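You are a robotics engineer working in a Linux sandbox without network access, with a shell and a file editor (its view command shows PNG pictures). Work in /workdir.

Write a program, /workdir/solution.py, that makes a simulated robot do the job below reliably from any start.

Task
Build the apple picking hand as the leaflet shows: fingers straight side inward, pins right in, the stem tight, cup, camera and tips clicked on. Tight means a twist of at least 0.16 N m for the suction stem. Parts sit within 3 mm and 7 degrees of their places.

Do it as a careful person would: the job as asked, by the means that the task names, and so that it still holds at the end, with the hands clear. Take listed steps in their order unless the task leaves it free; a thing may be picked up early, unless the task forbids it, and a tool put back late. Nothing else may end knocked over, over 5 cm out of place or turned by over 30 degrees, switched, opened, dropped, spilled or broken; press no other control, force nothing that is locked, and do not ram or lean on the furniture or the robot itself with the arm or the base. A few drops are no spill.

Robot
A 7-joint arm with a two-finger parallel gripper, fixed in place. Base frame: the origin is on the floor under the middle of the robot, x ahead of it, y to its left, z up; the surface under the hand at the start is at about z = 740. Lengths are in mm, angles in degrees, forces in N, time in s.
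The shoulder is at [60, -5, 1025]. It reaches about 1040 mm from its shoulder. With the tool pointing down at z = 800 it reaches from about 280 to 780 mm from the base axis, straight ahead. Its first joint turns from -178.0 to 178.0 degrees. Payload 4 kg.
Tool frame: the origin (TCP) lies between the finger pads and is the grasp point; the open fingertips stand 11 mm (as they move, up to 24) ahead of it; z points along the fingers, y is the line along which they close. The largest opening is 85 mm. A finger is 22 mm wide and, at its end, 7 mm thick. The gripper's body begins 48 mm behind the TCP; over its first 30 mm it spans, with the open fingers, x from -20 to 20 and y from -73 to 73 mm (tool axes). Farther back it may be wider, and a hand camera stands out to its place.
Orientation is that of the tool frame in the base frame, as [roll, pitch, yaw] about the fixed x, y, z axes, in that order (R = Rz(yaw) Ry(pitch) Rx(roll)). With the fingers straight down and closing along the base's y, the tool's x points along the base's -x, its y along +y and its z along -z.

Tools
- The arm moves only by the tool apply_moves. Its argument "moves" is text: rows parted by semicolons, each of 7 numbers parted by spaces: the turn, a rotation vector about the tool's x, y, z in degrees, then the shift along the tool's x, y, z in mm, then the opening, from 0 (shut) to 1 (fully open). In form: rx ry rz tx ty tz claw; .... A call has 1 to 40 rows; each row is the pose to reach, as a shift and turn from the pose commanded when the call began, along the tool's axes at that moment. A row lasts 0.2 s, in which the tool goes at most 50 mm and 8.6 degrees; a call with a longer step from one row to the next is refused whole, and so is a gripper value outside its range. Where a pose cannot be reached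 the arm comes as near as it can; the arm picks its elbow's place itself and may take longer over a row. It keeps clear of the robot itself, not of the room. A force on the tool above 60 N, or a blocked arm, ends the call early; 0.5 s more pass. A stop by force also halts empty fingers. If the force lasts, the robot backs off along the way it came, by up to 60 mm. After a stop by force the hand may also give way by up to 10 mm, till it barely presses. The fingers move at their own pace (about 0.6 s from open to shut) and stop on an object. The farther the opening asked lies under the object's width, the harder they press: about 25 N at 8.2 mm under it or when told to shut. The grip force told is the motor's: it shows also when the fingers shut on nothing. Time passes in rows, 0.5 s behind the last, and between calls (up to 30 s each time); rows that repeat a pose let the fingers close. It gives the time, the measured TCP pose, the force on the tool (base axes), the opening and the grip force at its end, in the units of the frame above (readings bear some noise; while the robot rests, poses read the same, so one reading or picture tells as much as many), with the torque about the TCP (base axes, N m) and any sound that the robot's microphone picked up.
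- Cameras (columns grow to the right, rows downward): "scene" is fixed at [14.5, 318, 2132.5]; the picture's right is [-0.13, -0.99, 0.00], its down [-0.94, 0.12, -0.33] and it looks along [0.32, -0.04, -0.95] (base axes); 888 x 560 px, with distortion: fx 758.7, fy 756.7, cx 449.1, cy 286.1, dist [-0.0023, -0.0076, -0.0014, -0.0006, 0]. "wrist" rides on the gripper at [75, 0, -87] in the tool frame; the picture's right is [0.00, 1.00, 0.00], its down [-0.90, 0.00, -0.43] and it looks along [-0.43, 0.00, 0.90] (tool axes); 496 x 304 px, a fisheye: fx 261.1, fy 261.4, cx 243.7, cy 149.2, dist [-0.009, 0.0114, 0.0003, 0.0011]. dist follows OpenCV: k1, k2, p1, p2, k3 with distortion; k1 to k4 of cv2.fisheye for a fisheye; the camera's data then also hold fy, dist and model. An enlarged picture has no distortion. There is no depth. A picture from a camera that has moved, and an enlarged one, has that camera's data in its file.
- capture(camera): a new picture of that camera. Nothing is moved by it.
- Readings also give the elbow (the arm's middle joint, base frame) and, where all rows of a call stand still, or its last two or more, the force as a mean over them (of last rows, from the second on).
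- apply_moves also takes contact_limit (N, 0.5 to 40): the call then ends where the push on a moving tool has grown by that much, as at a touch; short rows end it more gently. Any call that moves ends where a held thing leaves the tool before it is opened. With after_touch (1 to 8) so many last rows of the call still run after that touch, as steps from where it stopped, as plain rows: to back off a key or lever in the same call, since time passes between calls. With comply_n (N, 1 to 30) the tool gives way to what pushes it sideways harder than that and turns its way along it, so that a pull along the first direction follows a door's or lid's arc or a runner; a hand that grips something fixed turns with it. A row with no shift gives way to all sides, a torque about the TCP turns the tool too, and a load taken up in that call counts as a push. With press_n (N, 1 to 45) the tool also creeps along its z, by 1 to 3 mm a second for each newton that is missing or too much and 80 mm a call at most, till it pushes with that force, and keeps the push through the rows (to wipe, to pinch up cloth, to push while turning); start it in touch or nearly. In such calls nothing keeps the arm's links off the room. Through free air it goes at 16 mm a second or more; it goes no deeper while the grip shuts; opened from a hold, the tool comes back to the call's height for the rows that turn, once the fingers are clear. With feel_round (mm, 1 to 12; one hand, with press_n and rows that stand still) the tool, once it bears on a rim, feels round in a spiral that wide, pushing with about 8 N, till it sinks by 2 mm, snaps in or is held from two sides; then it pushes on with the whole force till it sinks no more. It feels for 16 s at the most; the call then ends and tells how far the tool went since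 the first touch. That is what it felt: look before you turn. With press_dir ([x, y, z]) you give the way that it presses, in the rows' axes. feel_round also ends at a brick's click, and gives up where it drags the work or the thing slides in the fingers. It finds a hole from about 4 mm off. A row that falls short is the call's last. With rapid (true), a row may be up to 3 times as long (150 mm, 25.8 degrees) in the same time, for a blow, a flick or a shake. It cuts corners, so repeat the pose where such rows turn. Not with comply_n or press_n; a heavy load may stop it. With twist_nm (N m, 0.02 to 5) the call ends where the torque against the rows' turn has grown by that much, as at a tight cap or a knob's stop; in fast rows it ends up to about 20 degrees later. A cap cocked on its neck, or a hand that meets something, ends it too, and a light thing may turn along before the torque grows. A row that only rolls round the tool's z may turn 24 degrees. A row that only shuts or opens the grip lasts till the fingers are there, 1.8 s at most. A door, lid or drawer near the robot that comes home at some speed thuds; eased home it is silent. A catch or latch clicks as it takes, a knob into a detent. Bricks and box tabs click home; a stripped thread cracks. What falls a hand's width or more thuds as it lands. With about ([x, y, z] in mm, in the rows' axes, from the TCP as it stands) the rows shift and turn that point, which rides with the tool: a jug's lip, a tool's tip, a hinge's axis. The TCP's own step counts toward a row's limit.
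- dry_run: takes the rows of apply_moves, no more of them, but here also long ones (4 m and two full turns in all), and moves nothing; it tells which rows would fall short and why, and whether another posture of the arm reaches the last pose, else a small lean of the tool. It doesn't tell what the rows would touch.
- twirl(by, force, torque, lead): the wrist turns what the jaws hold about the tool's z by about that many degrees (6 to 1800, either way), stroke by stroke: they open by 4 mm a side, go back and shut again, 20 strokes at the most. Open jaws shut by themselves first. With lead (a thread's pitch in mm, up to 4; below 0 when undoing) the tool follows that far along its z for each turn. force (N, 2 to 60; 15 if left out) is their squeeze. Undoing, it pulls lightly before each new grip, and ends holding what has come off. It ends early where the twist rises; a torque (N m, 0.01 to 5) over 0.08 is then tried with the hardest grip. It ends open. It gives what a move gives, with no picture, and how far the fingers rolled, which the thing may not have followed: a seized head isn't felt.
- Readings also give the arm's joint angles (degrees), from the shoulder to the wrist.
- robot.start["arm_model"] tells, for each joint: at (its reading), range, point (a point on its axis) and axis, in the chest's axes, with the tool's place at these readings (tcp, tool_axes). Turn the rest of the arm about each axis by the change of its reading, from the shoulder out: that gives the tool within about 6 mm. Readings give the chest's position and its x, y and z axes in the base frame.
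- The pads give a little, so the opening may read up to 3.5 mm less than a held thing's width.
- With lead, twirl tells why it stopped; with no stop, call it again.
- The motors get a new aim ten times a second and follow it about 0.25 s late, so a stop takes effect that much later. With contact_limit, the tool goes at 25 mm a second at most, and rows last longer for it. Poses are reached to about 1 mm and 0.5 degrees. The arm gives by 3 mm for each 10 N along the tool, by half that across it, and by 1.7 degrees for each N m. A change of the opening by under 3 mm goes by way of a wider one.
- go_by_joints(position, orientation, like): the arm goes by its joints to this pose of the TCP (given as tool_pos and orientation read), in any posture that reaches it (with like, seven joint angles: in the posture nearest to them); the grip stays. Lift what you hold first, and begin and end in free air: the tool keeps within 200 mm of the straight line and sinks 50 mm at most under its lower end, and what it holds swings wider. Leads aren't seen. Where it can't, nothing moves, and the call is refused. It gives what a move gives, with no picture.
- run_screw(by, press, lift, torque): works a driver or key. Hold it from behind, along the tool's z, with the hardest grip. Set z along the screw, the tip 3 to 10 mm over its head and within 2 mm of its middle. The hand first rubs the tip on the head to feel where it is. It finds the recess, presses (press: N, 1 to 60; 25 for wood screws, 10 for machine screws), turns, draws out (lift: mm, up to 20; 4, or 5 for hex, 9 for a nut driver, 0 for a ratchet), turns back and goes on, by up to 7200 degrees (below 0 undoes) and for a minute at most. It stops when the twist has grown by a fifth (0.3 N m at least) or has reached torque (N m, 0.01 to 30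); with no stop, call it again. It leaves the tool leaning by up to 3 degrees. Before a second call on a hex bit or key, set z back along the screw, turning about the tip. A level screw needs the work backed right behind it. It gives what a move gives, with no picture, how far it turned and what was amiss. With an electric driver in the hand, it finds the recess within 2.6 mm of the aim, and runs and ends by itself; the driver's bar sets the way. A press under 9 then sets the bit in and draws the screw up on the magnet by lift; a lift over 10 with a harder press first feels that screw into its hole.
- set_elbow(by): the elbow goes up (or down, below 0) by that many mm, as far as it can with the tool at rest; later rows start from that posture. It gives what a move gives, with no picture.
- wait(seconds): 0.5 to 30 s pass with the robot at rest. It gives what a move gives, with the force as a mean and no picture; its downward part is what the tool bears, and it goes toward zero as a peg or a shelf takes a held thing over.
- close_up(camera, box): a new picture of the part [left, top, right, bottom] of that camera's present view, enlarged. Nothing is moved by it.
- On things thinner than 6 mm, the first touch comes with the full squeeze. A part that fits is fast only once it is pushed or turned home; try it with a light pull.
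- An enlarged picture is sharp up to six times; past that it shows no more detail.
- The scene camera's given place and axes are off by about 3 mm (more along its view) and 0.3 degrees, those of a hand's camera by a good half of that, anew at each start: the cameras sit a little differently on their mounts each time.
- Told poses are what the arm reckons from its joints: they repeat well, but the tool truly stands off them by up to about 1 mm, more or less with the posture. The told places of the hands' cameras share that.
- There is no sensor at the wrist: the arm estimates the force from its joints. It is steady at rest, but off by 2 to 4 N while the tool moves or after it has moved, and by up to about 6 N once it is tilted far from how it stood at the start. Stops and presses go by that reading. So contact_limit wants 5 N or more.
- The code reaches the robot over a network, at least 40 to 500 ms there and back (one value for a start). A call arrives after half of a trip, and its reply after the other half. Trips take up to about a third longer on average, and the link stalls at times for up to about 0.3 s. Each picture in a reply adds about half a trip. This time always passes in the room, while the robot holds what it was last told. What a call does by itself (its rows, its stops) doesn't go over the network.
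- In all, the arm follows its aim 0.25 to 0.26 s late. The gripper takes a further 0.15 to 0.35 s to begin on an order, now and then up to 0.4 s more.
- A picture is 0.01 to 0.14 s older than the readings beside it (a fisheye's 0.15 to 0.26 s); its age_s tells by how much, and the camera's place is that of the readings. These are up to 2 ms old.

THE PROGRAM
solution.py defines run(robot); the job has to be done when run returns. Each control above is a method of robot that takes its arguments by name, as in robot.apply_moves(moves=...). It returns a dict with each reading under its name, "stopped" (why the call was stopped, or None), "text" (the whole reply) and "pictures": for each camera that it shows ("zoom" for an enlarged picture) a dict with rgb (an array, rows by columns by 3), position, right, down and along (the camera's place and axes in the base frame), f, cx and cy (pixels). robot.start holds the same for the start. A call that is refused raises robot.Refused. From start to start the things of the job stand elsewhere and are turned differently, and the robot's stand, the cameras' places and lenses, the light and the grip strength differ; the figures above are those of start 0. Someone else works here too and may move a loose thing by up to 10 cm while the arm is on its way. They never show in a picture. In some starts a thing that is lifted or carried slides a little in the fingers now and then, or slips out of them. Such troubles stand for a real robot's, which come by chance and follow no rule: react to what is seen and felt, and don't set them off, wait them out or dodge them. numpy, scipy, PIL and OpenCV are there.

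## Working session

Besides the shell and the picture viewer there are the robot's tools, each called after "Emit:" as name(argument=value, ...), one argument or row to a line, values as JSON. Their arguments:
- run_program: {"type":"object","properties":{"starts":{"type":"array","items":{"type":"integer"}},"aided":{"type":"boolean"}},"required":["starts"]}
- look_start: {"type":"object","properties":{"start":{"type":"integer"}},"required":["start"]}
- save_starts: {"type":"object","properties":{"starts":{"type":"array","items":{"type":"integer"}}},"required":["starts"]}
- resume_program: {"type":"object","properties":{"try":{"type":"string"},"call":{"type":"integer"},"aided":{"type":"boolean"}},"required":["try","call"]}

Start 0 reads:
time_s: 0.0
tool_pos: [510.2, -187.7, 1019.1]
orientation: [-179.9, 0.1, 180.0]
ft_force: [0.0, 0.0, 0.0]
moment: [0.0, 0.0, 0.0]
grip_width: 85.2
finger_force: 0.1
joint angles: [0.9, 28.3, 38.7, 79.3, -17.6, 78.3, -142.1]
elbow: [263.1, -4.0, 1393.1]
chest position: [0.1, 0.1, 1024.7]
chest axes: [[1.0, 0.0004, 0.0], [-0.0004, 1.0, 0.0], [0.0, 0.0, 1.0]]
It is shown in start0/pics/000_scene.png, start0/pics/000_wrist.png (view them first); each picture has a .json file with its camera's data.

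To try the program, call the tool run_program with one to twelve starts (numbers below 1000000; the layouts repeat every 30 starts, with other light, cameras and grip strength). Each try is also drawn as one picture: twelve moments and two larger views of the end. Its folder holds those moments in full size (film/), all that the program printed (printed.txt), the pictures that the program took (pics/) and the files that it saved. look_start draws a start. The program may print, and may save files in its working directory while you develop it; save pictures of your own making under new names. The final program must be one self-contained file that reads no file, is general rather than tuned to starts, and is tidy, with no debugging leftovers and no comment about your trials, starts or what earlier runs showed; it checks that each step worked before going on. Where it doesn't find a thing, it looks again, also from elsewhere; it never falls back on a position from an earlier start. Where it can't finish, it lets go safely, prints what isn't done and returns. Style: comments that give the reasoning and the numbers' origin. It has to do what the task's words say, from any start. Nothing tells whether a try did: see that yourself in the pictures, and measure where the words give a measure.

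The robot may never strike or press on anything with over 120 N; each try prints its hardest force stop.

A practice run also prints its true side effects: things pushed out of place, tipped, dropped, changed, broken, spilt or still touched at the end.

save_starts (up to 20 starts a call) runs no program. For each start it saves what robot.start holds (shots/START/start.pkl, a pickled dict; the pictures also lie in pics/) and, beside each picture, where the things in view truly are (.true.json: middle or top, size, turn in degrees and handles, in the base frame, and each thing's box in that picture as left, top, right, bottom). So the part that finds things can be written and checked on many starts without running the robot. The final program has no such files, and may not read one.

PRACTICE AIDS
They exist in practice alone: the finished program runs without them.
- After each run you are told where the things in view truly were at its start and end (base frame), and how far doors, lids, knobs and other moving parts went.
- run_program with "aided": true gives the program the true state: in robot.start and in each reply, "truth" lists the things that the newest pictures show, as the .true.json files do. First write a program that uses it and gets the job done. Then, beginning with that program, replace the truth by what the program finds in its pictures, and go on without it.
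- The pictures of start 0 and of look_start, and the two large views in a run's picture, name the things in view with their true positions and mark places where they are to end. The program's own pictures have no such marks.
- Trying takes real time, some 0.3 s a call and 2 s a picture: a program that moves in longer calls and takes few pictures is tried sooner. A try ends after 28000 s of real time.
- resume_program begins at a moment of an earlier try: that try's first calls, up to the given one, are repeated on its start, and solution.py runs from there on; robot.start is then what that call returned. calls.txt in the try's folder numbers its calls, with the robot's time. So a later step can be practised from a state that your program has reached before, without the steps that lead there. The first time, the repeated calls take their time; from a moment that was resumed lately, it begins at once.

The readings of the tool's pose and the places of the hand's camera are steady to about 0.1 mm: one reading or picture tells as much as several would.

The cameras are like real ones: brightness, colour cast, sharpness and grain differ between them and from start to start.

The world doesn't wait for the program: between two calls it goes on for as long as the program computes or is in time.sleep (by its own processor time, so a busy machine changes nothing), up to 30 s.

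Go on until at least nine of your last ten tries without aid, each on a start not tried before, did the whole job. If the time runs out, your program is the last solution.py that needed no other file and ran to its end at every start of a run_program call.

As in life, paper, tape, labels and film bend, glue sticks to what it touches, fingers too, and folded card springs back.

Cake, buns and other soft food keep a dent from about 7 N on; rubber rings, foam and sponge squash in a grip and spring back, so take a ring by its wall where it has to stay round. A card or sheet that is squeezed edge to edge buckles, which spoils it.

```bash
cd /workdir; ls -laR . | head -50; cat start0/pics/*.json; nproc; free -g
```

```text
.:
total 16
drwxr-xr-x  4 agent agent 4096 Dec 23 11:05 .
drwxr-xr-x 22 root  root  4096 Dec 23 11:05 ..
drwxr-xr-x  2 agent agent 4096 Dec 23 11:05 pics
drwxr-xr-x  3 agent agent 4096 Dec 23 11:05 start0

./pics:
total 8
drwxr-xr-x 2 agent agent 4096 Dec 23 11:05 .
drwxr-xr-x 4 agent agent 4096 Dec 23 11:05 ..

./start0:
total 12
drwxr-xr-x 3 agent agent 4096 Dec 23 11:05 .
drwxr-xr-x 4 agent agent 4096 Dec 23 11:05 ..
drwxr-xr-x 2 agent agent 4096 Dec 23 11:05 pics

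./start0/pics:
total 992
drwxr-xr-x 2 agent agent   4096 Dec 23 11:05 .
drwxr-xr-x 3 agent agent   4096 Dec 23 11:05 ..
-rw-r--r-- 1 agent agent    277 Jan  1  1970 000_scene.json
-rw-r--r-- 1 agent agent 740088 Jan  1  1970 000_scene.png
-rw-r--r-- 1 agent agent    267 Jan  1  1970 000_wrist.json
-rw-r--r-- 1 agent agent 255991 Jan  1  1970 000_wrist.png
{"position": [14.5, 318.0, 2132.5], "right": [-0.1288, -0.9917, 0.0], "down": [-0.9376, 0.1218, -0.3256], "along": [0.3229, -0.0419, -0.9455], "f": 758.7, "cx": 449.1, "cy": 286.1, "fy": 756.7, "dist": [-0.0023, -0.0076, -0.0014, -0.0006, 0], "model": "radial", "age_s": 0.046}{"position": [436.0, -188.1, 1105.9], "right": [-0.0014, 1.0, -0.0], "down": [0.9015, 0.0013, 0.4326], "along": [0.4326, 0.0005, -0.9015], "f": 261.1, "cx": 243.7, "cy": 149.2, "fy": 261.4, "dist": [-0.009, 0.0114, 0.0003, 0.0011], "model": "fisheye", "age_s": 0.225}2
               total        used        free      shared  buff/cache   available
Mem:               3           0           3           0           0           3
Swap:              0           0           0
```

View /workdir/start0/pics/000_scene.png

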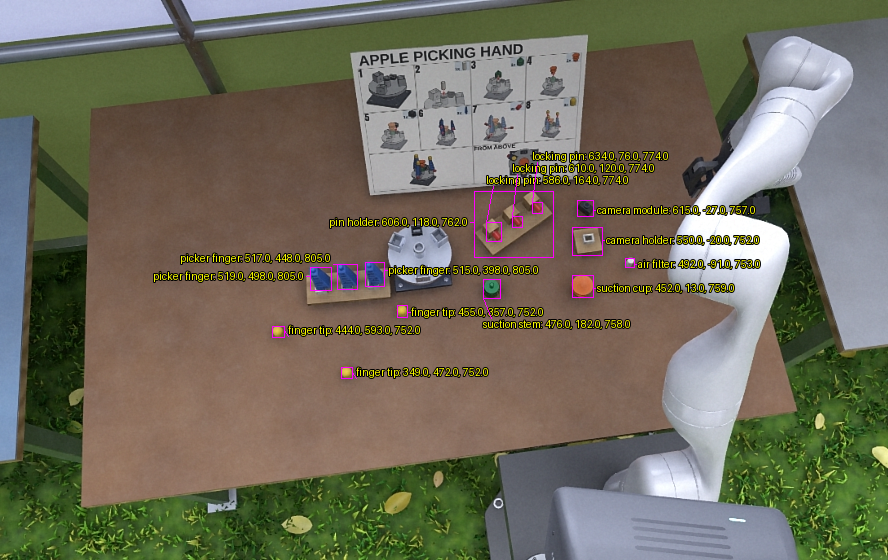

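View /workdir/start0/pics/000_wrist.png

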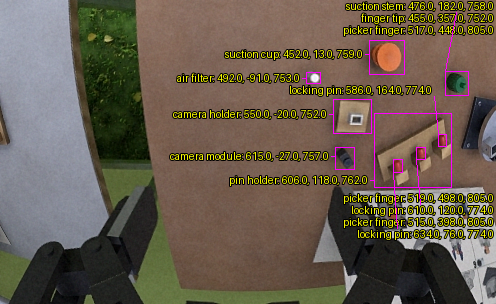

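```bash
cd /workdir; cat > solution.py <<'E'
import json
from PIL import Image
def run(robot):
    s=robot.start
    print({k:v for k,v in s.items() if k not in('pictures',)})
    print({k:v for k,v in s['pictures']['wrist'].items() if k!='rgb'})
    boxes=[[345,30,595,200],[355,55,475,115],[465,48,590,108],[358,100,478,160],[465,92,590,152],[365,145,480,195],[470,138,585,190],[380,215,465,300],[298,250,398,310],[470,185,560,260],[560,195,645,300],[470,270,515,305]]
    for i,b in enumerate(boxes):
        r=robot.close_up(camera='scene',box=b)
        p=r['pictures']['zoom']
        print(p['rgb'].shape,{k:v for k,v in p.items() if k!='rgb'})
        Image.fromarray(p['rgb']).save(f'z{i}.png')
    print(r['text'])
E
```

```text
(no output)
```

Emit:
run_program(
  starts=[0],
  aided=true,
)

```text
start 0: the program ran to its end; ended at 7 s after 12 calls; force stops 0; side effects: none; picture: runs/001_start0/film.png
truly, at the start (base frame, mm): picker finger middle [519.0, 498.0, 805.0], turned -92.0 degrees; locking pin middle [586.0, 164.0, 774.0], turned -61.0 degrees; picker finger middle [517.0, 448.0, 805.0], turned -92.0 degrees; locking pin middle [610.0, 120.0, 774.0], turned -61.0 degrees; picker finger middle [515.0, 398.0, 805.0], turned -92.0 degrees; locking pin middle [634.0, 76.0, 774.0], turned -61.0 degrees; air filter middle [492.0, -91.0, 753.0], turned -81.0 degrees; finger tip middle [455.0, 357.0, 752.0], turned 74.0 degrees; finger tip middle [349.0, 472.0, 752.0], turned 50.0 degrees; finger tip middle [444.0, 593.0, 752.0], turned 154.0 degrees; suction stem middle [476.0, 182.0, 758.0], turned 55.0 degrees; suction cup middle [452.0, 13.0, 759.0], turned 34.0 degrees; camera module middle [615.0, -27.0, 757.0], turned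 41.0 degrees; camera holder middle [550.0, -20.0, 752.0], turned -90.0 degrees; pin holder middle [606.0, 118.0, 762.0], turned -61.0 degrees
truly, at the end (base frame, mm): picker finger middle [519.0, 498.0, 805.0], turned -92.0 degrees; locking pin middle [586.0, 164.0, 774.0], turned -61.0 degrees; picker finger middle [517.0, 448.0, 805.0], turned -92.0 degrees; locking pin middle [610.0, 120.0, 774.0], turned -61.0 degrees; picker finger middle [515.0, 398.0, 805.0], turned -92.0 degrees; locking pin middle [634.0, 76.0, 774.0], turned -61.0 degrees; air filter middle [492.0, -91.0, 753.0], turned -81.0 degrees; finger tip middle [455.0, 357.0, 752.0], turned 74.0 degrees; finger tip middle [349.0, 472.0, 752.0], turned 50.0 degrees; finger tip middle [444.0, 593.0, 752.0], turned 154.0 degrees; suction stem middle [476.0, 182.0, 758.0], turned 55.0 degrees; suction cup middle [452.0, 13.0, 759.0], turned 34.0 degrees; camera module middle [615.0, -27.0, 757.0], turned 41.0 degrees; camera holder middle [550.0, -20.0, 752.0], turned -90.0 degrees; pin holder middle [606.0, 118.0, 762.0], turned -61.0 degrees
, 2132.5]), 'right': array([-0.1288, -0.9917,  0.    ]), 'down': array([-0.9376,  0.1218, -0.3256]), 'along': array([ 0.3229, -0.0419, -0.9455]), 'f': 5390.1, 'cx': -113.1, 'cy': 1762.2, 'age_s': 0.042}
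(562, 888, 3) {'position': array([  14.5,  318. , 2132.5]), 'right': array([-0.1288, -0.9917,  0.    ]), 'down': array([-0.9376,  0.1218, -0.3256]), 'along': array([ 0.3229, -0.0419, -0.9455]), 'f': 5617.5, 'cx': 674.0, 'cy': 1438.7, 'age_s': 0.029}
(562, 888, 3) {'position': array([  14.5,  318. , 2132.5]), 'right': array([-0.1288, -0.9917,  0.    ]), 'down': array([-0.9376,  0.1218, -0.3256]), 'along': array([ 0.3229, -0.0419, -0.9455]), 'f': 5390.1, 'cx': -113.1, 'cy': 1449.2, 'age_s': 0.03}
(562, 888, 3) {'position': array([  14.5,  318. , 2132.5]), 'right': array([-0.1288, -0.9917,  0.    ]), 'down': array([-0.9376,  0.1218, -0.3256]), 'along': array([ 0.3229, -0.0419, -0.9455]), 'f': 5860.6, 'cx': 649.0, 'cy': 1179.7, 'age_s': 0.041}
(562, 888, 3) {'position': array([  14.5,  318. , 2132.5]), 'right': array([-0.1288, -0.9917,  0.    ]), 'down': array([-0.9376,  0.1218, -0.3256]), 'along': array([ 0.3229, -0.0419, -0.9455]), 'f': 5856.5, 'cx': -161.3, 'cy': 1225.4, 'age_s': 0.039}
(562, 888, 3) {'position': array([  14.5,  318. , 2132.5]), 'right': array([-0.1288, -0.9917,  0.    ]), 'down': array([-0.9376,  0.1218, -0.3256]), 'along': array([ 0.3229, -0.0419, -0.9455]), 'f': 5007.5, 'cx': 619.4, 'cy': 470.0, 'age_s': 0.027}
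(562, 888, 3) {'position': array([  14.5,  318. , 2132.5]), 'right': array([-0.1288, -0.9917,  0.    ]), 'down': array([-0.9376,  0.1218, -0.3256]), 'along': array([ 0.3229, -0.0419, -0.9455]), 'f': 6735.5, 'cx': 1341.3, 'cy': 335.0, 'age_s': 0.037}
(562, 888, 3) {'position': array([  14.5,  318. , 2132.5]), 'right': array([-0.1288, -0.9917,  0.    ]), 'down': array([-0.9376,  0.1218, -0.3256]), 'along': array([ 0.3229, -0.0419, -0.9455]), 'f': 5670.1, 'cx': -48.8, 'cy': 757.2, 'age_s': 0.022}
(562, 888, 3) {'position': array([  14.5,  318. , 2132.5]), 'right': array([-0.1288, -0.9917,  0.    ]), 'down': array([-0.9376,  0.1218, -0.3256]), 'along': array([ 0.3229, -0.0419, -0.9455]), 'f': 4049.5, 'cx': -375.2, 'cy': 487.2, 'age_s': 0.053}
(562, 888, 3) {'position': array([  14.5,  318. , 2132.5]), 'right': array([-0.1288, -0.9917,  0.    ]), 'down': array([-0.9376,  0.1218, -0.3256]), 'along': array([ 0.3229, -0.0419, -0.9455]), 'f': 11881.5, 'cx': -235.8, 'cy': 259.3, 'age_s': 0.027}
15.66 times; it has an f, cx and cy of its own
```

Emit:
save_starts(
  starts=[0,1,2,3,4,5,6,7,8,9,10,11,12,13,14],
)

```text
shots/0: start.pkl, pics/000_scene.true.json, pics/000_wrist.true.json
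shots/1: start.pkl, pics/000_scene.true.json, pics/000_wrist.true.json
shots/2: start.pkl, pics/000_scene.true.json, pics/000_wrist.true.json
shots/3: start.pkl, pics/000_scene.true.json, pics/000_wrist.true.json
shots/4: start.pkl, pics/000_scene.true.json, pics/000_wrist.true.json
shots/5: start.pkl, pics/000_scene.true.json, pics/000_wrist.true.json
shots/6: start.pkl, pics/000_scene.true.json, pics/000_wrist.true.json
shots/7: start.pkl, pics/000_scene.true.json, pics/000_wrist.true.json
shots/8: start.pkl, pics/000_scene.true.json, pics/000_wrist.true.json
shots/9: start.pkl, pics/000_scene.true.json, pics/000_wrist.true.json
shots/10: start.pkl, pics/000_scene.true.json, pics/000_wrist.true.json
shots/11: start.pkl, pics/000_scene.true.json, pics/000_wrist.true.json
shots/12: start.pkl, pics/000_scene.true.json, pics/000_wrist.true.json
shots/13: start.pkl, pics/000_scene.true.json, pics/000_wrist.true.json
shots/14: start.pkl, pics/000_scene.true.json, pics/000_wrist.true.json
```

```bash
cd /workdir; ls -R runs/001_start0; head -c 7000 runs/001_start0/printed.txt; cat runs/001_start0/calls.txt; cat shots/0/pics/000_scene.true.json
```

```text
runs/001_start0:
calls.txt
film
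film.png
pics
printed.txt
solution.py
z0.png
z1.png
z10.png
z11.png
z2.png
z3.png
z4.png
z5.png
z6.png
z7.png
z8.png
z9.png

runs/001_start0/film:
00_0s.png
01_0s.png
02_0s.png
03_5s.png
04_5s.png
05_5s.png
06_5s.png
07_5s.png
08_5s.png
09_7s.png
10_7s.png
11_7s.png

runs/001_start0/pics:
000_scene.json
000_scene.png
000_wrist.json
000_wrist.png
001_zoom.json
001_zoom.png
002_zoom.json
002_zoom.png
003_zoom.json
003_zoom.png
004_zoom.json
004_zoom.png
005_zoom.json
005_zoom.png
006_zoom.json
006_zoom.png
007_zoom.json
007_zoom.png
008_zoom.json
008_zoom.png
009_zoom.json
009_zoom.png
011_zoom.json
011_zoom.png
012_zoom.json
012_zoom.png
013_zoom.json
013_zoom.png
{'stopped': None, 'text': 'time_s: 0.0\ntool_pos: [510.2, -187.7, 1019.1]\norientation: [-179.9, 0.1, 180.0]\nft_force: [0.0, 0.0, 0.0]\nmoment: [0.0, 0.0, 0.0]\ngrip_width: 85.2\nfinger_force: 0.1\njoint angles: [0.9, 28.3, 38.7, 79.3, -17.6, 78.3, -142.1]\nelbow: [263.1, -4.0, 1393.1]\nchest position: [0.1, 0.1, 1024.7]\nchest axes: [[1.0, 0.0004, 0.0], [-0.0004, 1.0, 0.0], [0.0, 0.0, 1.0]]', 'time_s': 0.0, 'tool_pos': [510.2, -187.7, 1019.1], 'orientation': [-179.9, 0.1, 180.0], 'ft_force': [0.0, 0.0, 0.0], 'moment': [0.0, 0.0, 0.0], 'grip_width': 85.2, 'finger_force': 0.1, 'joint angles': [0.9, 28.3, 38.7, 79.3, -17.6, 78.3, -142.1], 'elbow': [263.1, -4.0, 1393.1], 'chest position': [0.1, 0.1, 1024.7], 'chest axes': [[1.0, 0.0004, 0.0], [-0.0004, 1.0, 0.0], [0.0, 0.0, 1.0]], 'truth': [{'name': 'picker finger', 'centre': [519.0, 498.0, 805.0], 'size': [27.0, 22.0, 106.0], 'yaw': -92.0, 'tilt': 0, 'foot_top_z': [752.0, 858.0]}, {'name': 'locking pin', 'centre': [586.0, 164.0, 774.0], 'size': [13.0, 13.0, 43.0], 'yaw': -61.0, 'tilt': 94, 'foot_top_z': [766.0, 781.0]}, {'name': 'picker finger', 'centre': [517.0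, 448.0, 805.0], 'size': [27.0, 22.0, 106.0], 'yaw': -92.0, 'tilt': 0, 'foot_top_z': [752.0, 858.0]}, {'name': 'locking pin', 'centre': [610.0, 120.0, 774.0], 'size': [13.0, 13.0, 43.0], 'yaw': -61.0, 'tilt': 94, 'foot_top_z': [766.0, 781.0]}, {'name': 'picker finger', 'centre': [515.0, 398.0, 805.0], 'size': [27.0, 22.0, 106.0], 'yaw': -92.0, 'tilt': 0, 'foot_top_z': [752.0, 858.0]}, {'name': 'locking pin', 'centre': [634.0, 76.0, 774.0], 'size': [13.0, 13.0, 43.0], 'yaw': -61.0, 'tilt': 94, 'foot_top_z': [766.0, 781.0]}, {'name': 'air filter', 'centre': [492.0, -91.0, 753.0], 'size': [12.0, 12.0, 26.0], 'yaw': -81.0, 'tilt': 0, 'foot_top_z': [740.0, 766.0]}, {'name': 'finger tip', 'centre': [455.0, 357.0, 752.0], 'size': [19.0, 19.0, 24.0], 'yaw': 74.0, 'tilt': 0, 'foot_top_z': [740.0, 763.0]}, {'name': 'finger tip', 'centre': [349.0, 472.0, 752.0], 'size': [19.0, 19.0, 24.0], 'yaw': 50.0, 'tilt': 0, 'foot_top_z': [740.0, 763.0]}, {'name': 'finger tip', 'centre': [444.0, 593.0, 752.0], 'size': [19.0, 19.0, 24.0], 'yaw': 154.0, 'tilt': 0, 'foot_top_z': [740.0, 763.0]}, {'name': 'suction stem', 'centre': [476.0, 182.0, 758.0], 'size': [31.0, 31.0, 36.0], 'yaw': 55.0, 'tilt': 0, 'foot_top_z': [740.0, 776.0]}, {'name': 'suction cup', 'centre': [452.0, 13.0, 759.0], 'size': [40.0, 40.0, 38.0], 'yaw': 34.0, 'tilt': 0, 'foot_top_z': [740.0, 778.0]}, {'name': 'camera module', 'centre': [615.0, -27.0, 757.0], 'size': [28.0, 16.0, 35.0], 'yaw': 41.0, 'tilt': 0, 'foot_top_z': [740.0, 775.0]}, {'name': 'camera holder', 'centre': [550.0, -20.0, 752.0], 'size': [50.0, 50.0, 24.0], 'yaw': -90.0, 'tilt': 0, 'foot_top_z': [740.0, 764.0]}, {'name': 'pin holder', 'centre': [606.0, 118.0, 762.0], 'size': [150.0, 60.0, 44.0], 'yaw': -61.0, 'tilt': 0, 'foot_top_z': [740.0, 784.0]}], 'arm_model':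 {'at': [0.88, 28.29, 38.66, 79.3, -17.61, 78.32, -142.05], 'range': [[-175.0, 175.0], [-126.0, 126.0], [-175.0, 175.0], [2.0, 145.0], [-175.0, 175.0], [-117.0, 117.0], [-175.0, 175.0]], 'point': [[60.0, 0.0, -128.4], [60.1, -5.4, 0.0], [159.9, -10.2, 185.3], [263.0, -3.7, 368.6], [427.5, -124.1, 325.0], [509.5, -187.8, 303.8], [510.0, -187.8, 136.3]], 'axis': [[0.0, 0.0, 1.0], [-0.0153, 0.9999, 0.0], [-0.4739, -0.0073, -0.8806], [0.5381, 0.7892, -0.2961], [-0.7729, 0.6021, 0.2002], [0.6146, 0.7888, 0.0003], [-0.0021, 0.0012, 1.0]], 'slides': [False, False, False, False, False, False, False], 'tcp': [510.3, -188.0, -5.7], 'tool_axes': [[-1.0, -0.0004, -0.0021], [-0.0004, 1.0, -0.0012], [0.0021, -0.0012, -1.0]]}}
{'position': array([ 436. , -188.1, 1105.9]), 'right': array([-0.0014,  1.    , -0.    ]), 'down': array([0.9015, 0.0013, 0.4326]), 'along': array([ 4.326e-01,  5.000e-04, -9.015e-01]), 'f': 261.1, 'cx': 243.7, 'cy': 149.2, 'fy': 261.4, 'dist': array([-0.009 ,  0.0114,  0.0003,  0.0011]), 'model': 'fisheye', 'age_s': 0.225}
(562, 888, 3) {'position': array([  14.5,  318. , 2132.5]), 'right': array([-0.1288, -0.9917,  0.    ]), 'down': array([-0.9376,  0.1218, -0.3256]), 'along': array([ 0.3229, -0.0419, -0.9455]), 'f': 2503.7, 'cx': 374.7, 'cy': 846.7, 'age_s': 0.053}
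(562, 888, 3) {'position': array([  14.5,  318. , 2132.5]), 'right': array([-0.1288, -0.9917,  0.    ]), 'down': array([-0.9376,  0.1218, -0.3256]), 'along': array([ 0.3229, -0.0419, -0.9455]), 'f': 5617.5, 'cx': 695.8, 'cy': 1772.5, 'age_s': 0.054}
(562, 888, 3) {'position': array([  14.5,  318. , 2132.5]), 'right': array([-0.1288, -0.9917,  0.    ]), 'down': array([-0.9376,  0.1218, -0.3256]), 'along': array([ 0.3229, -0.0419, -0.9455]), 'f': 5390.1, 'cx': -113.1, 'cy': 1762.2, 'age_s': 0.042}
(562, 888, 3) {'position': array([  14.5,  318. , 2132.5]), 'right': array([-0.1288, -0.9917,  0.    ]), 'down': array([-0.9376,  0.1218, -0.3256]), 'along': array([ 0.3229, -0.0419, -0.9455]), 'f': 5617.5, 'cx': 674.0, 'cy': 1438.7, 'age_s': 0.029}
(562, 888, 3) {'position': array([  14.5,  318. , 2132.5]), 'right': array([-0.1288, -0.9917,  0.    ]), 'down': array([-0.9376,  0.1218, -0.3256]), 'along': array([ 0.3229, -0.0419, -0.9455]), 'f': 5390.1, 'cx': -113.1, 'cy': 1449.2, 'age_s': 0.03}
(562, 888, 3) {'position': array([  14.5,  318. , 2132.5]), 'right': array([-0.1288, -0.9917,  0.    ]), 'down': array([-0.9376,  0.1218, -0.3256]), 'along': array([ 0.3229, -0.0419, -0.9455]), 'f': 5860.6, 'cx': 649.0, 'cy': 1179.7, 'age_s': 0.041}
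(562, 888, 3) {'position': array([  14.5,  318. , 2132.5]), 'right': array([-0.1288, -0.9917,  0.    ]), 'down': array([-0.9376,  0.1218, -0.3256]), 'along': array([ 0.3229, -0.0419, -0.9455]), 'f': 5856.5, 'cx': -161.3, 'cy': 1225.4, 'age_s': 0.039}
(562, 888, 3) {'position': array([  14.5,  318. , 2132.5]), 'right': array([-0.1288, -0.9917,  0.    ]), 'down': array([-0.9376,  0.1218, -0.3256]), 'along': array([ 0.3229, -0.0419, -0.9455]), 'f': 5007.5, 'cx': 619.4, 'cy': 470.0, 'age_s': 0.027}
(562, 888, 3) {'position': array([  14.5,  318. , 2132.5]), 'right': array([-0.1288, -0.9917,  0.    ]), 'down': array([-0.9376,  0.1218, -0.3256]), 'along': array([ 0.3229, -0.0419, -0.9455]), 'f': 6735.5, 'cx': 1341.3, 'cy': 335.0, 'age_s': 0.037}
(562, 888, 3) {'position': array([  14.5,  318. , 2132.5]), 'right': array([-0.1288, -0.9917,  0.    ]), 'down': array([-0.9376,  0.1218, -0.3256]), 'along': array([ 0.3229, -0.0419, -0.9455]), 'f': 5670.1, 'cx': -48.8, 'cy': 757.2, 'age_s': 0.022}
(562, 888, 3) {'position': array([  14.5,  318. , 2132.5]), 'right': array([-0.1288, -0.9917,  0.    ]), 'down': array([-0.9376,  0.1218, -0.3256]), 'along': array([ 0.3229, -0.0419, -0.9455]), 'f': 4049.5, 'cx': -375.2, 'cy': 487.2, 'age_s': 0.053}
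(562, 888, 3) {'position': array([  14.5,  318. , 2132.5]), 'right': array([-0.1288, -0.9917,  0.    ]), 'down': array([-0.9376,  0.1218, -0.3256]), 'along': array([ 0.3229, -0.0419, -0.9455]), 'f': 11881.5, 'cx': -235.8, 'cy': 259.3, 'age_s': 0.027}
15.66 times; it ha1 0.1 s close_up
2 0.7 s close_up
3 1.4 s close_up
4 2.0 s close_up
5 2.6 s close_up
6 3.2 s close_up
7 3.8 s close_up
8 4.4 s close_up
9 5.0 s close_up
10 5.7 s close_up
11 6.3 s close_up
12 7.0 s close_up
{"time_s": 0.0, "things": [{"name": "picker finger", "centre": [519.0, 498.0, 805.0], "size": [27.0, 22.0, 106.0], "yaw": -92.0, "tilt": 0, "foot_top_z": [752.0, 858.0], "box": [310, 267, 331, 290]}, {"name": "locking pin", "centre": [586.0, 164.0, 774.0], "size": [13.0, 13.0, 43.0], "yaw": -61.0, "tilt": 94, "foot_top_z": [766.0, 781.0], "box": [486, 222, 501, 241]}, {"name": "picker finger", "centre": [517.0, 448.0, 805.0], "size": [27.0, 22.0, 106.0], "yaw": -92.0, "tilt": 0, "foot_top_z": [752.0, 858.0], "box": [337, 264, 357, 289]}, {"name": "locking pin", "centre": [610.0, 120.0, 774.0], "size": [13.0, 13.0, 43.0], "yaw": -61.0, "tilt": 94, "foot_top_z": [766.0, 781.0], "box": [512, 216, 522, 227]}, {"name": "picker finger", "centre": [515.0, 398.0, 805.0], "size": [27.0, 22.0, 106.0], "yaw": -92.0, "tilt": 0, "foot_top_z": [752.0, 858.0], "box": [365, 262, 384, 286]}, {"name": "locking pin", "centre": [634.0, 76.0, 774.0], "size": [13.0, 13.0, 43.0], "yaw": -61.0, "tilt": 94, "foot_top_z": [766.0, 781.0], "box": [532, 202, 542, 213]}, {"name": "air filter", "centre": [492.0, -91.0, 753.0], "size": [12.0, 12.0, 26.0], "yaw": -81.0, "tilt": 0, "foot_top_z": [740.0, 766.0], "box": [625, 258, 634, 267]}, {"name": "finger tip", "centre": [455.0, 357.0, 752.0], "size": [19.0, 19.0, 24.0], "yaw": 74.0, "tilt":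 0, "foot_top_z": [740.0, 763.0], "box": [397, 305, 407, 317]}, {"name": "finger tip", "centre": [349.0, 472.0, 752.0], "size": [19.0, 19.0, 24.0], "yaw": 50.0, "tilt": 0, "foot_top_z": [740.0, 763.0], "box": [341, 367, 352, 378]}, {"name": "finger tip", "centre": [444.0, 593.0, 752.0], "size": [19.0, 19.0, 24.0], "yaw": 154.0, "tilt": 0, "foot_top_z": [740.0, 763.0], "box": [272, 326, 284, 337]}, {"name": "suction stem", "centre": [476.0, 182.0, 758.0], "size": [31.0, 31.0, 36.0], "yaw": 55.0, "tilt": 0, "foot_top_z": [740.0, 776.0], "box": [483, 279, 500, 298]}, {"name": "suction cup", "centre": [452.0, 13.0, 759.0], "size": [40.0, 40.0, 38.0], "yaw": 34.0, "tilt": 0, "foot_top_z": [740.0, 778.0], "box": [572, 275, 593, 297]}, {"name": "camera module", "centre": [615.0, -27.0, 757.0], "size": [28.0, 16.0, 35.0], "yaw": 41.0, "tilt": 0, "foot_top_z": [740.0, 775.0], "box": [577, 200, 593, 216]}, {"name": "camera holder", "centre": [550.0, -20.0, 752.0], "size": [50.0, 50.0, 24.0], "yaw": -90.0, "tilt": 0, "foot_top_z": [740.0, 764.0], "box": [572, 227, 602, 255]}, {"name": "pin holder", "centre": [606.0, 118.0, 762.0], "size": [150.0, 60.0, 44.0], "yaw": -61.0, "tilt": 0, "foot_top_z": [740.0, 784.0], "box": [474, 191, 553, 257]}]}
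```

View /workdir/runs/001_start0/z0.png

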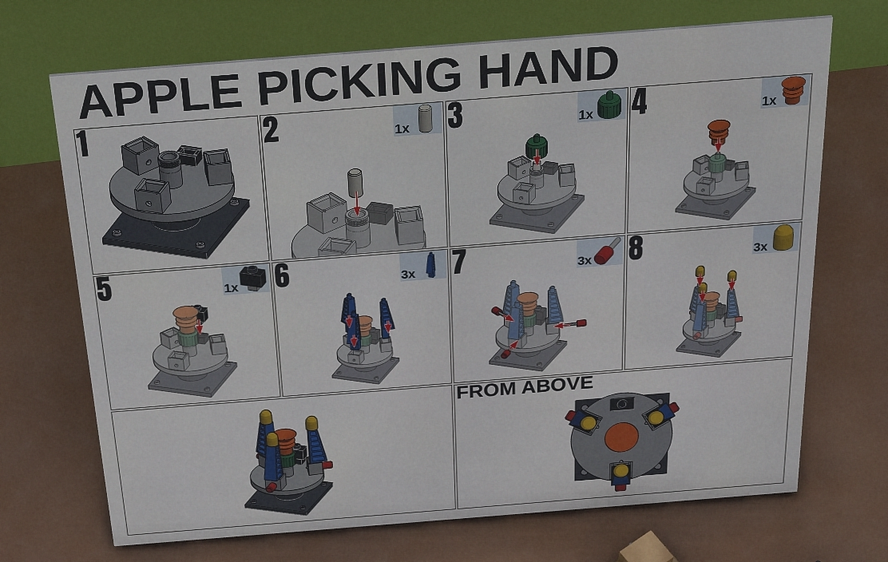

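View /workdir/runs/001_start0/z1.png

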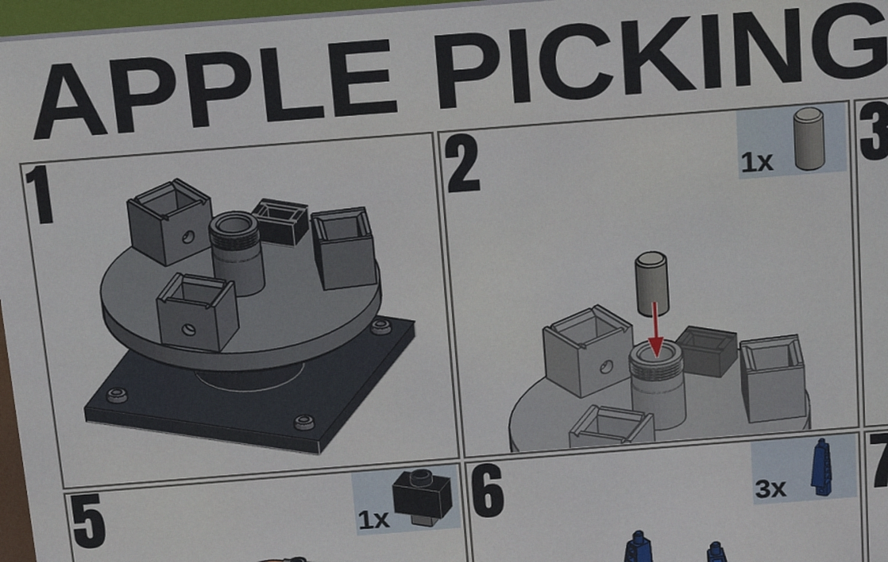

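View /workdir/runs/001_start0/z2.png

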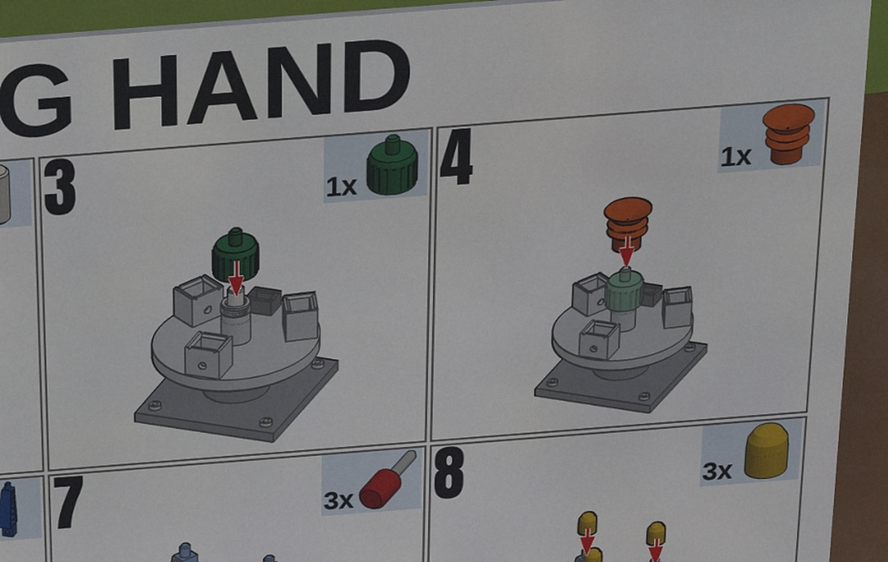

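View /workdir/runs/001_start0/z3.png

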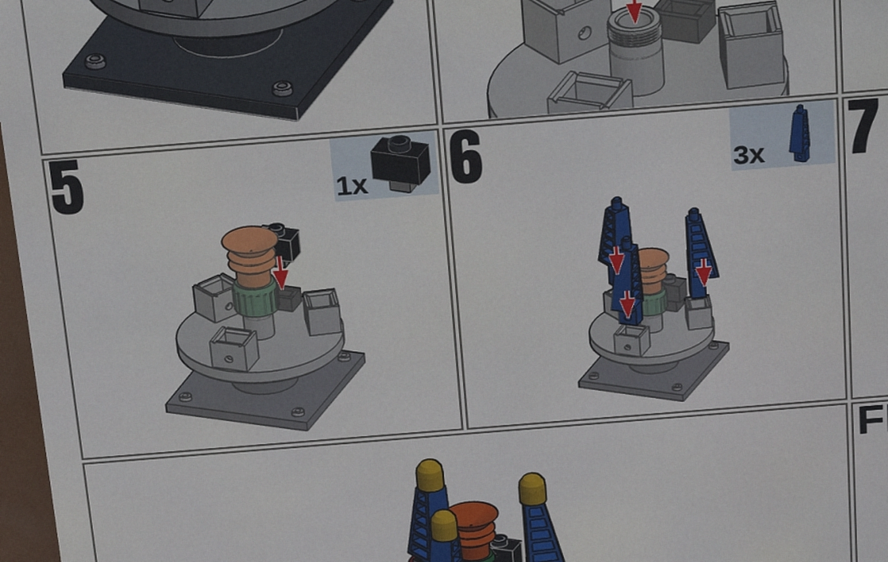

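View /workdir/runs/001_start0/z4.png

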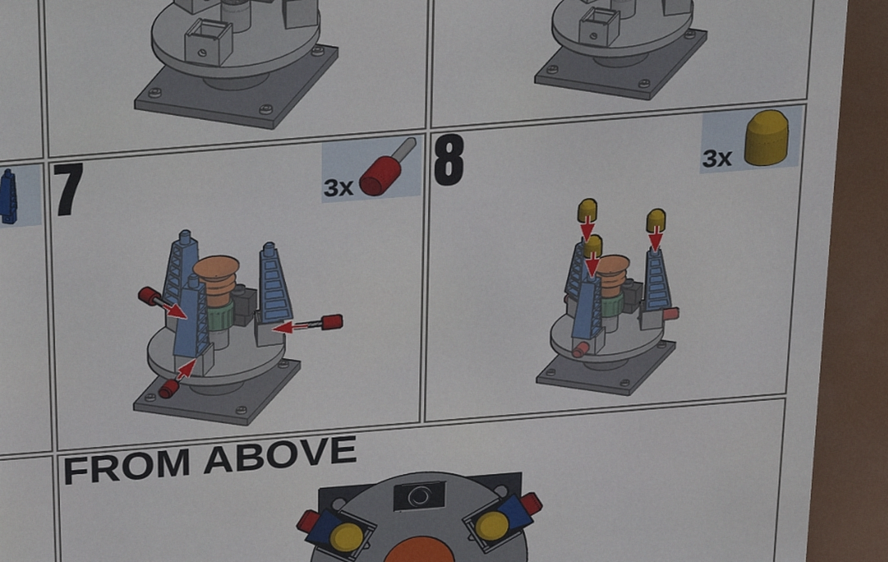

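View /workdir/runs/001_start0/z7.png

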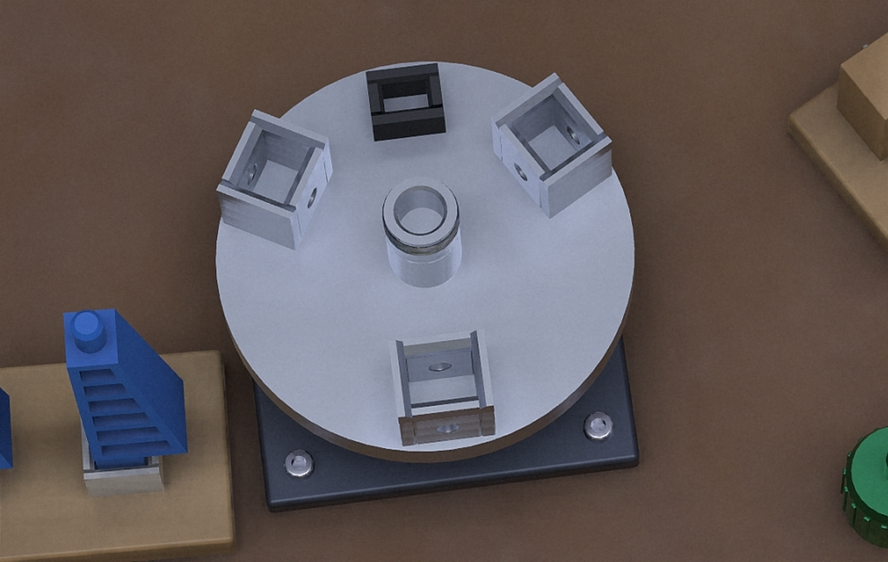

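View /workdir/runs/001_start0/z5.png

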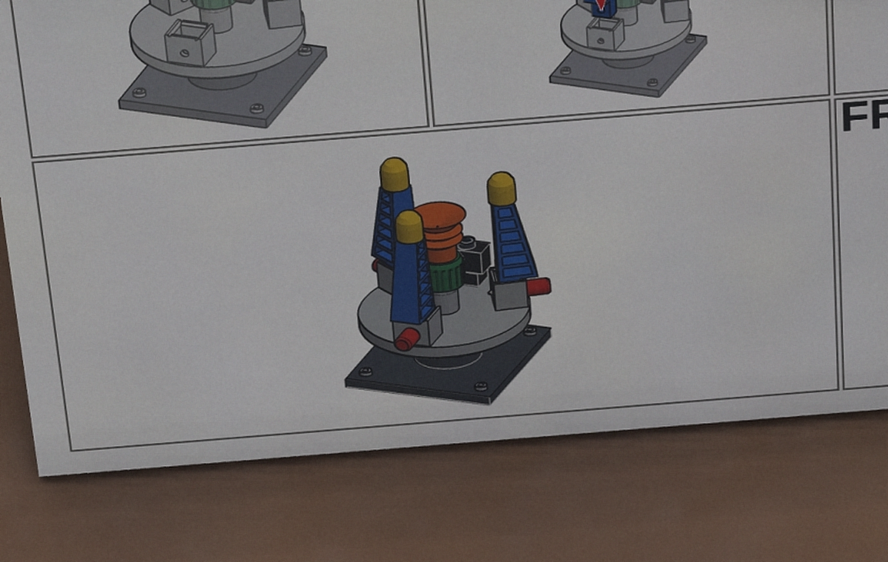

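View /workdir/runs/001_start0/z6.png

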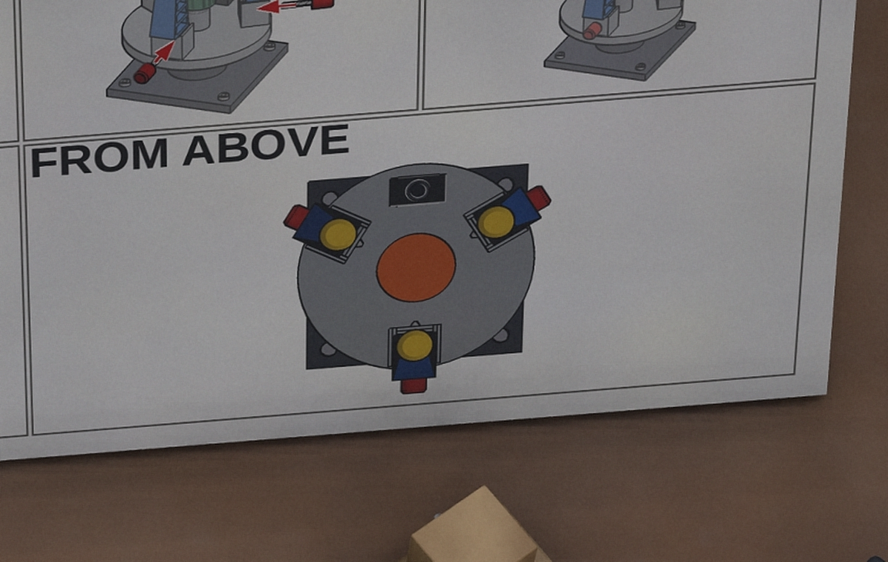

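View /workdir/runs/001_start0/z8.png

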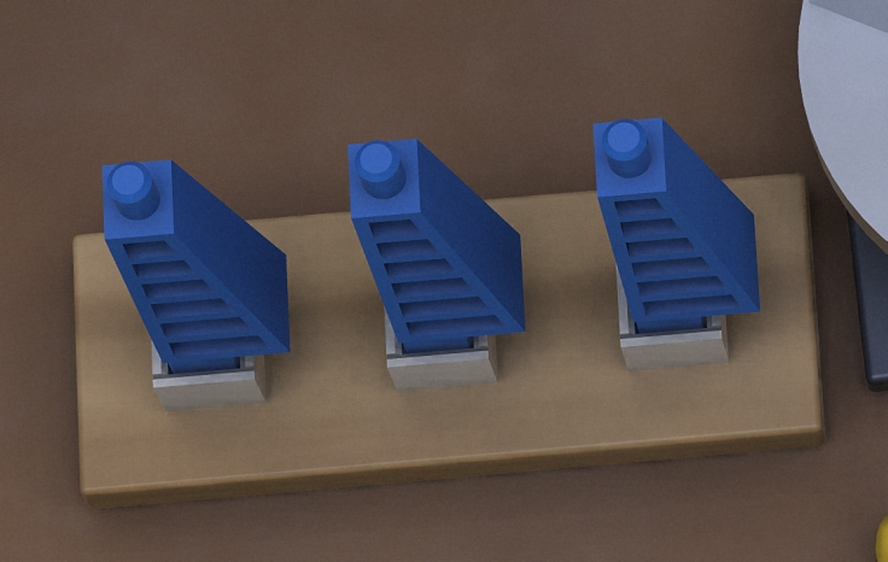

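View /workdir/runs/001_start0/z9.png

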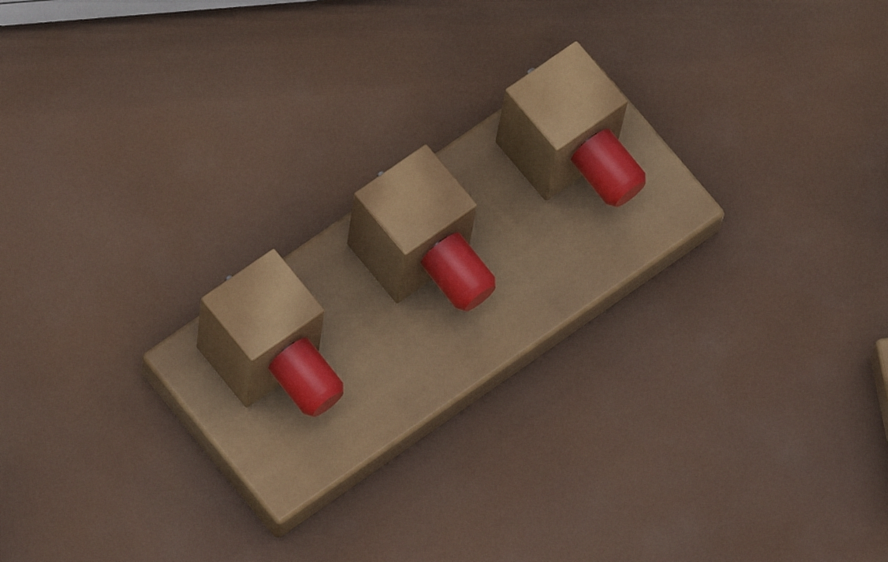

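View /workdir/runs/001_start0/z10.png

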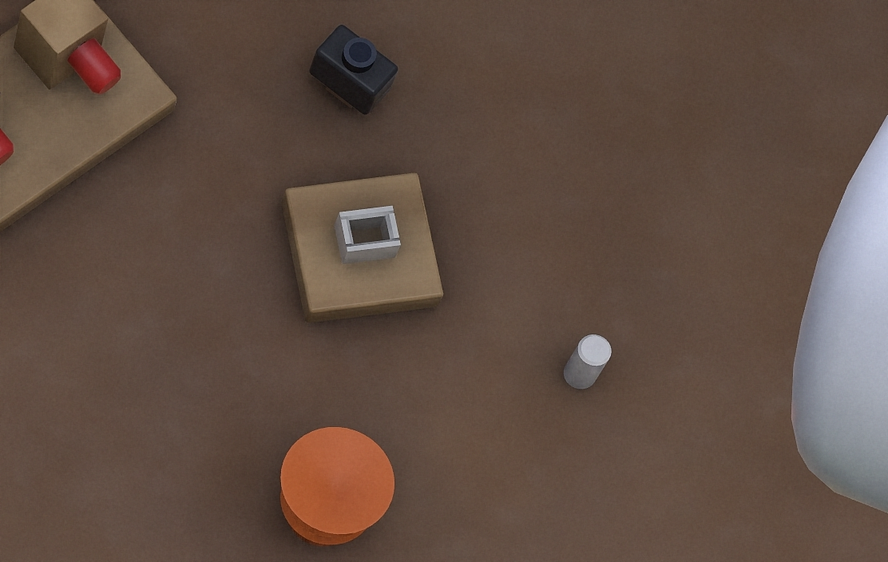

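```bash
cd /workdir; python3 -c "
from PIL import Image
W=Image.new('RGB',(3*592,4*373))
for i in range(12):
    im=Image.open(f'shots/{i+1}/pics/000_scene.png').resize((592,373),Image.LANCZOS)
    W.paste(im,(i%3*592,i//3*373))
W.save('pics/m.png')
import pickle
for i in range(15):
    s=pickle.load(open(f'shots/{i}/start.pkl','rb'))
    p=s['pictures']['scene']
    print(i,s['tool_pos'],s['orientation'],s['joint angles'],s['chest position'],p['position'],p['along'],p['f'],p['rgb'].shape, s['pictures']['wrist']['f'])
"; python3 -c "import cv2,scipy,numpy;print(cv2.__version__,scipy.__version__,numpy.__version__)"; pip list 2>/dev/null
```

```text
0 [510.2, -187.7, 1019.1] [-179.9, 0.1, 180.0] [0.9, 28.3, 38.7, 79.3, -17.6, 78.3, -142.1] [0.1, 0.1, 1024.7] [  14.5  318.  2132.5] [ 0.3229 -0.0419 -0.9455] 758.7 (560, 888, 3) 261.1
1 [446.9, 108.2, 1122.8] [180.0, 0.1, -180.0] [-27.2, 22.6, -65.6, 77.4, 20.6, 92.6, 144.4] [0.2, 0.0, 1024.7] [ 394.8  450.3 1701.1] [ 0.2522 -0.1631 -0.9538] 557.7 (560, 888, 3) 261.1
2 [529.9, -117.8, 1014.4] [-180.0, -0.1, -180.0] [12.2, 29.1, 43.3, 80.5, -19.8, 78.3, -148.6] [-0.0, -0.1, 1024.7] [ 199.9  272.7 1725.2] [ 0.3393 -0.039  -0.9399] 758.7 (560, 888, 3) 261.1
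3 [441.6, -126.9, 1098.1] [180.0, 0.0, -180.0] [0.2, 12.4, 24.3, 83.6, -5.1, 85.1, -155.9] [-0.2, -0.1, 1024.8] [ 194.8  294.9 1781.1] [ 0.2217 -0.0605 -0.9732] 635.5 (560, 888, 3) 261.1
4 [364.0, 280.2, 1045.1] [180.0, 0.0, -179.9] [36.6, 15.3, -7.7, 89.0, 2.1, 75.8, 135.5] [0.2, 0.0, 1024.8] [ 356.7   25.9 1796.1] [ 0.2681  0.1762 -0.9471] 758.7 (560, 888, 3) 261.1
5 [407.6, 294.7, 1016.0] [179.9, 0.1, -180.0] [32.7, 22.0, -10.7, 85.0, 4.1, 73.2, 136.2] [-0.1, 0.1, 1024.6] [ 261.1   70.9 1724.8] [ 0.3102  0.0654 -0.9484] 758.7 (560, 888, 3) 261.1
6 [197.9, 392.1, 1055.4] [180.0, 0.0, -179.9] [69.9, 15.0, -0.7, 87.2, 0.2, 77.8, 109.4] [0.0, 0.0, 1025.0] [ 202.5  321.1 1737. ] [ 0.364  -0.1377 -0.9211] 758.7 (560, 888, 3) 261.1
7 [427.4, 318.6, 1061.2] [180.0, 0.0, -180.0] [37.6, 24.6, -5.1, 72.2, 2.1, 83.2, 137.6] [-0.0, 0.0, 1024.7] [ 187.  -688.3 1720.3] [ 0.3388  0.648  -0.6821] 758.7 (560, 888, 3) 261.1
8 [174.5, -425.8, 1085.2] [180.0, 0.0, -179.9] [-59.8, 18.0, 22.1, 78.5, -6.7, 84.8, -98.4] [-0.1, 0.1, 1024.8] [ 286.8 -243.  1774.9] [ 3.127e-01 -8.000e-04 -9.498e-01] 621.0 (560, 888, 3) 261.1
9 [244.6, 285.6, 1116.9] [-180.0, 0.0, -180.0] [56.9, 3.6, 0.0, 89.8, 0.0, 86.6, 123.1] [-0.1, 0.1, 1024.6] [ 386.2  143.1 1746.8] [ 0.2325  0.1294 -0.964 ] 673.7 (560, 888, 3) 261.1
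10 [423.9, -177.8, 1062.4] [180.0, 0.0, 180.0] [11.5, 16.6, 50.9, 89.4, -13.0, 80.2, -139.6] [-0.0, 0.2, 1024.9] [ 407.9  143.5 1677. ] [ 0.2365 -0.1909 -0.9527] 592.5 (560, 888, 3) 261.1
11 [459.0, 36.2, 1017.7] [179.9, 0.1, 179.9] [131.2, -41.3, 88.3, 96.9, 41.4, 85.8, 132.8] [-0.1, 0.1, 1024.9] [ 236.   425.9 1721.5] [ 0.2923 -0.1709 -0.9409] 582.6 (560, 888, 3) 261.1
12 [452.3, 79.4, 1065.9] [179.9, -0.2, 180.0] [-32.9, 24.3, -65.5, 86.9, 22.0, 83.2, 146.6] [-0.1, -0.1, 1025.0] [ 381.9  328.8 1738.9] [ 0.1928 -0.1156 -0.9744] 606.1 (560, 888, 3) 261.1
13 [459.6, 12.7, 1108.9] [-180.0, 0.0, -180.0] [-46.5, 33.6, -86.9, 80.0, 33.8, 96.6, 144.6] [0.1, -0.1, 1024.9] [ 247.   606.1 1625.7] [ 0.3643 -0.495  -0.7888] 758.7 (560, 888, 3) 261.1
14 [437.7, -140.6, 1060.2] [-180.0, 0.0, 180.0] [-1.5, 13.3, 24.6, 89.5, -5.7, 78.4, -153.3] [0.1, -0.1, 1024.7] [ 244.   109.5 1751.4] [ 0.2951  0.0762 -0.9524] 623.5 (560, 888, 3) 261.1
4.12.0 1.16.1 2.3.5
```

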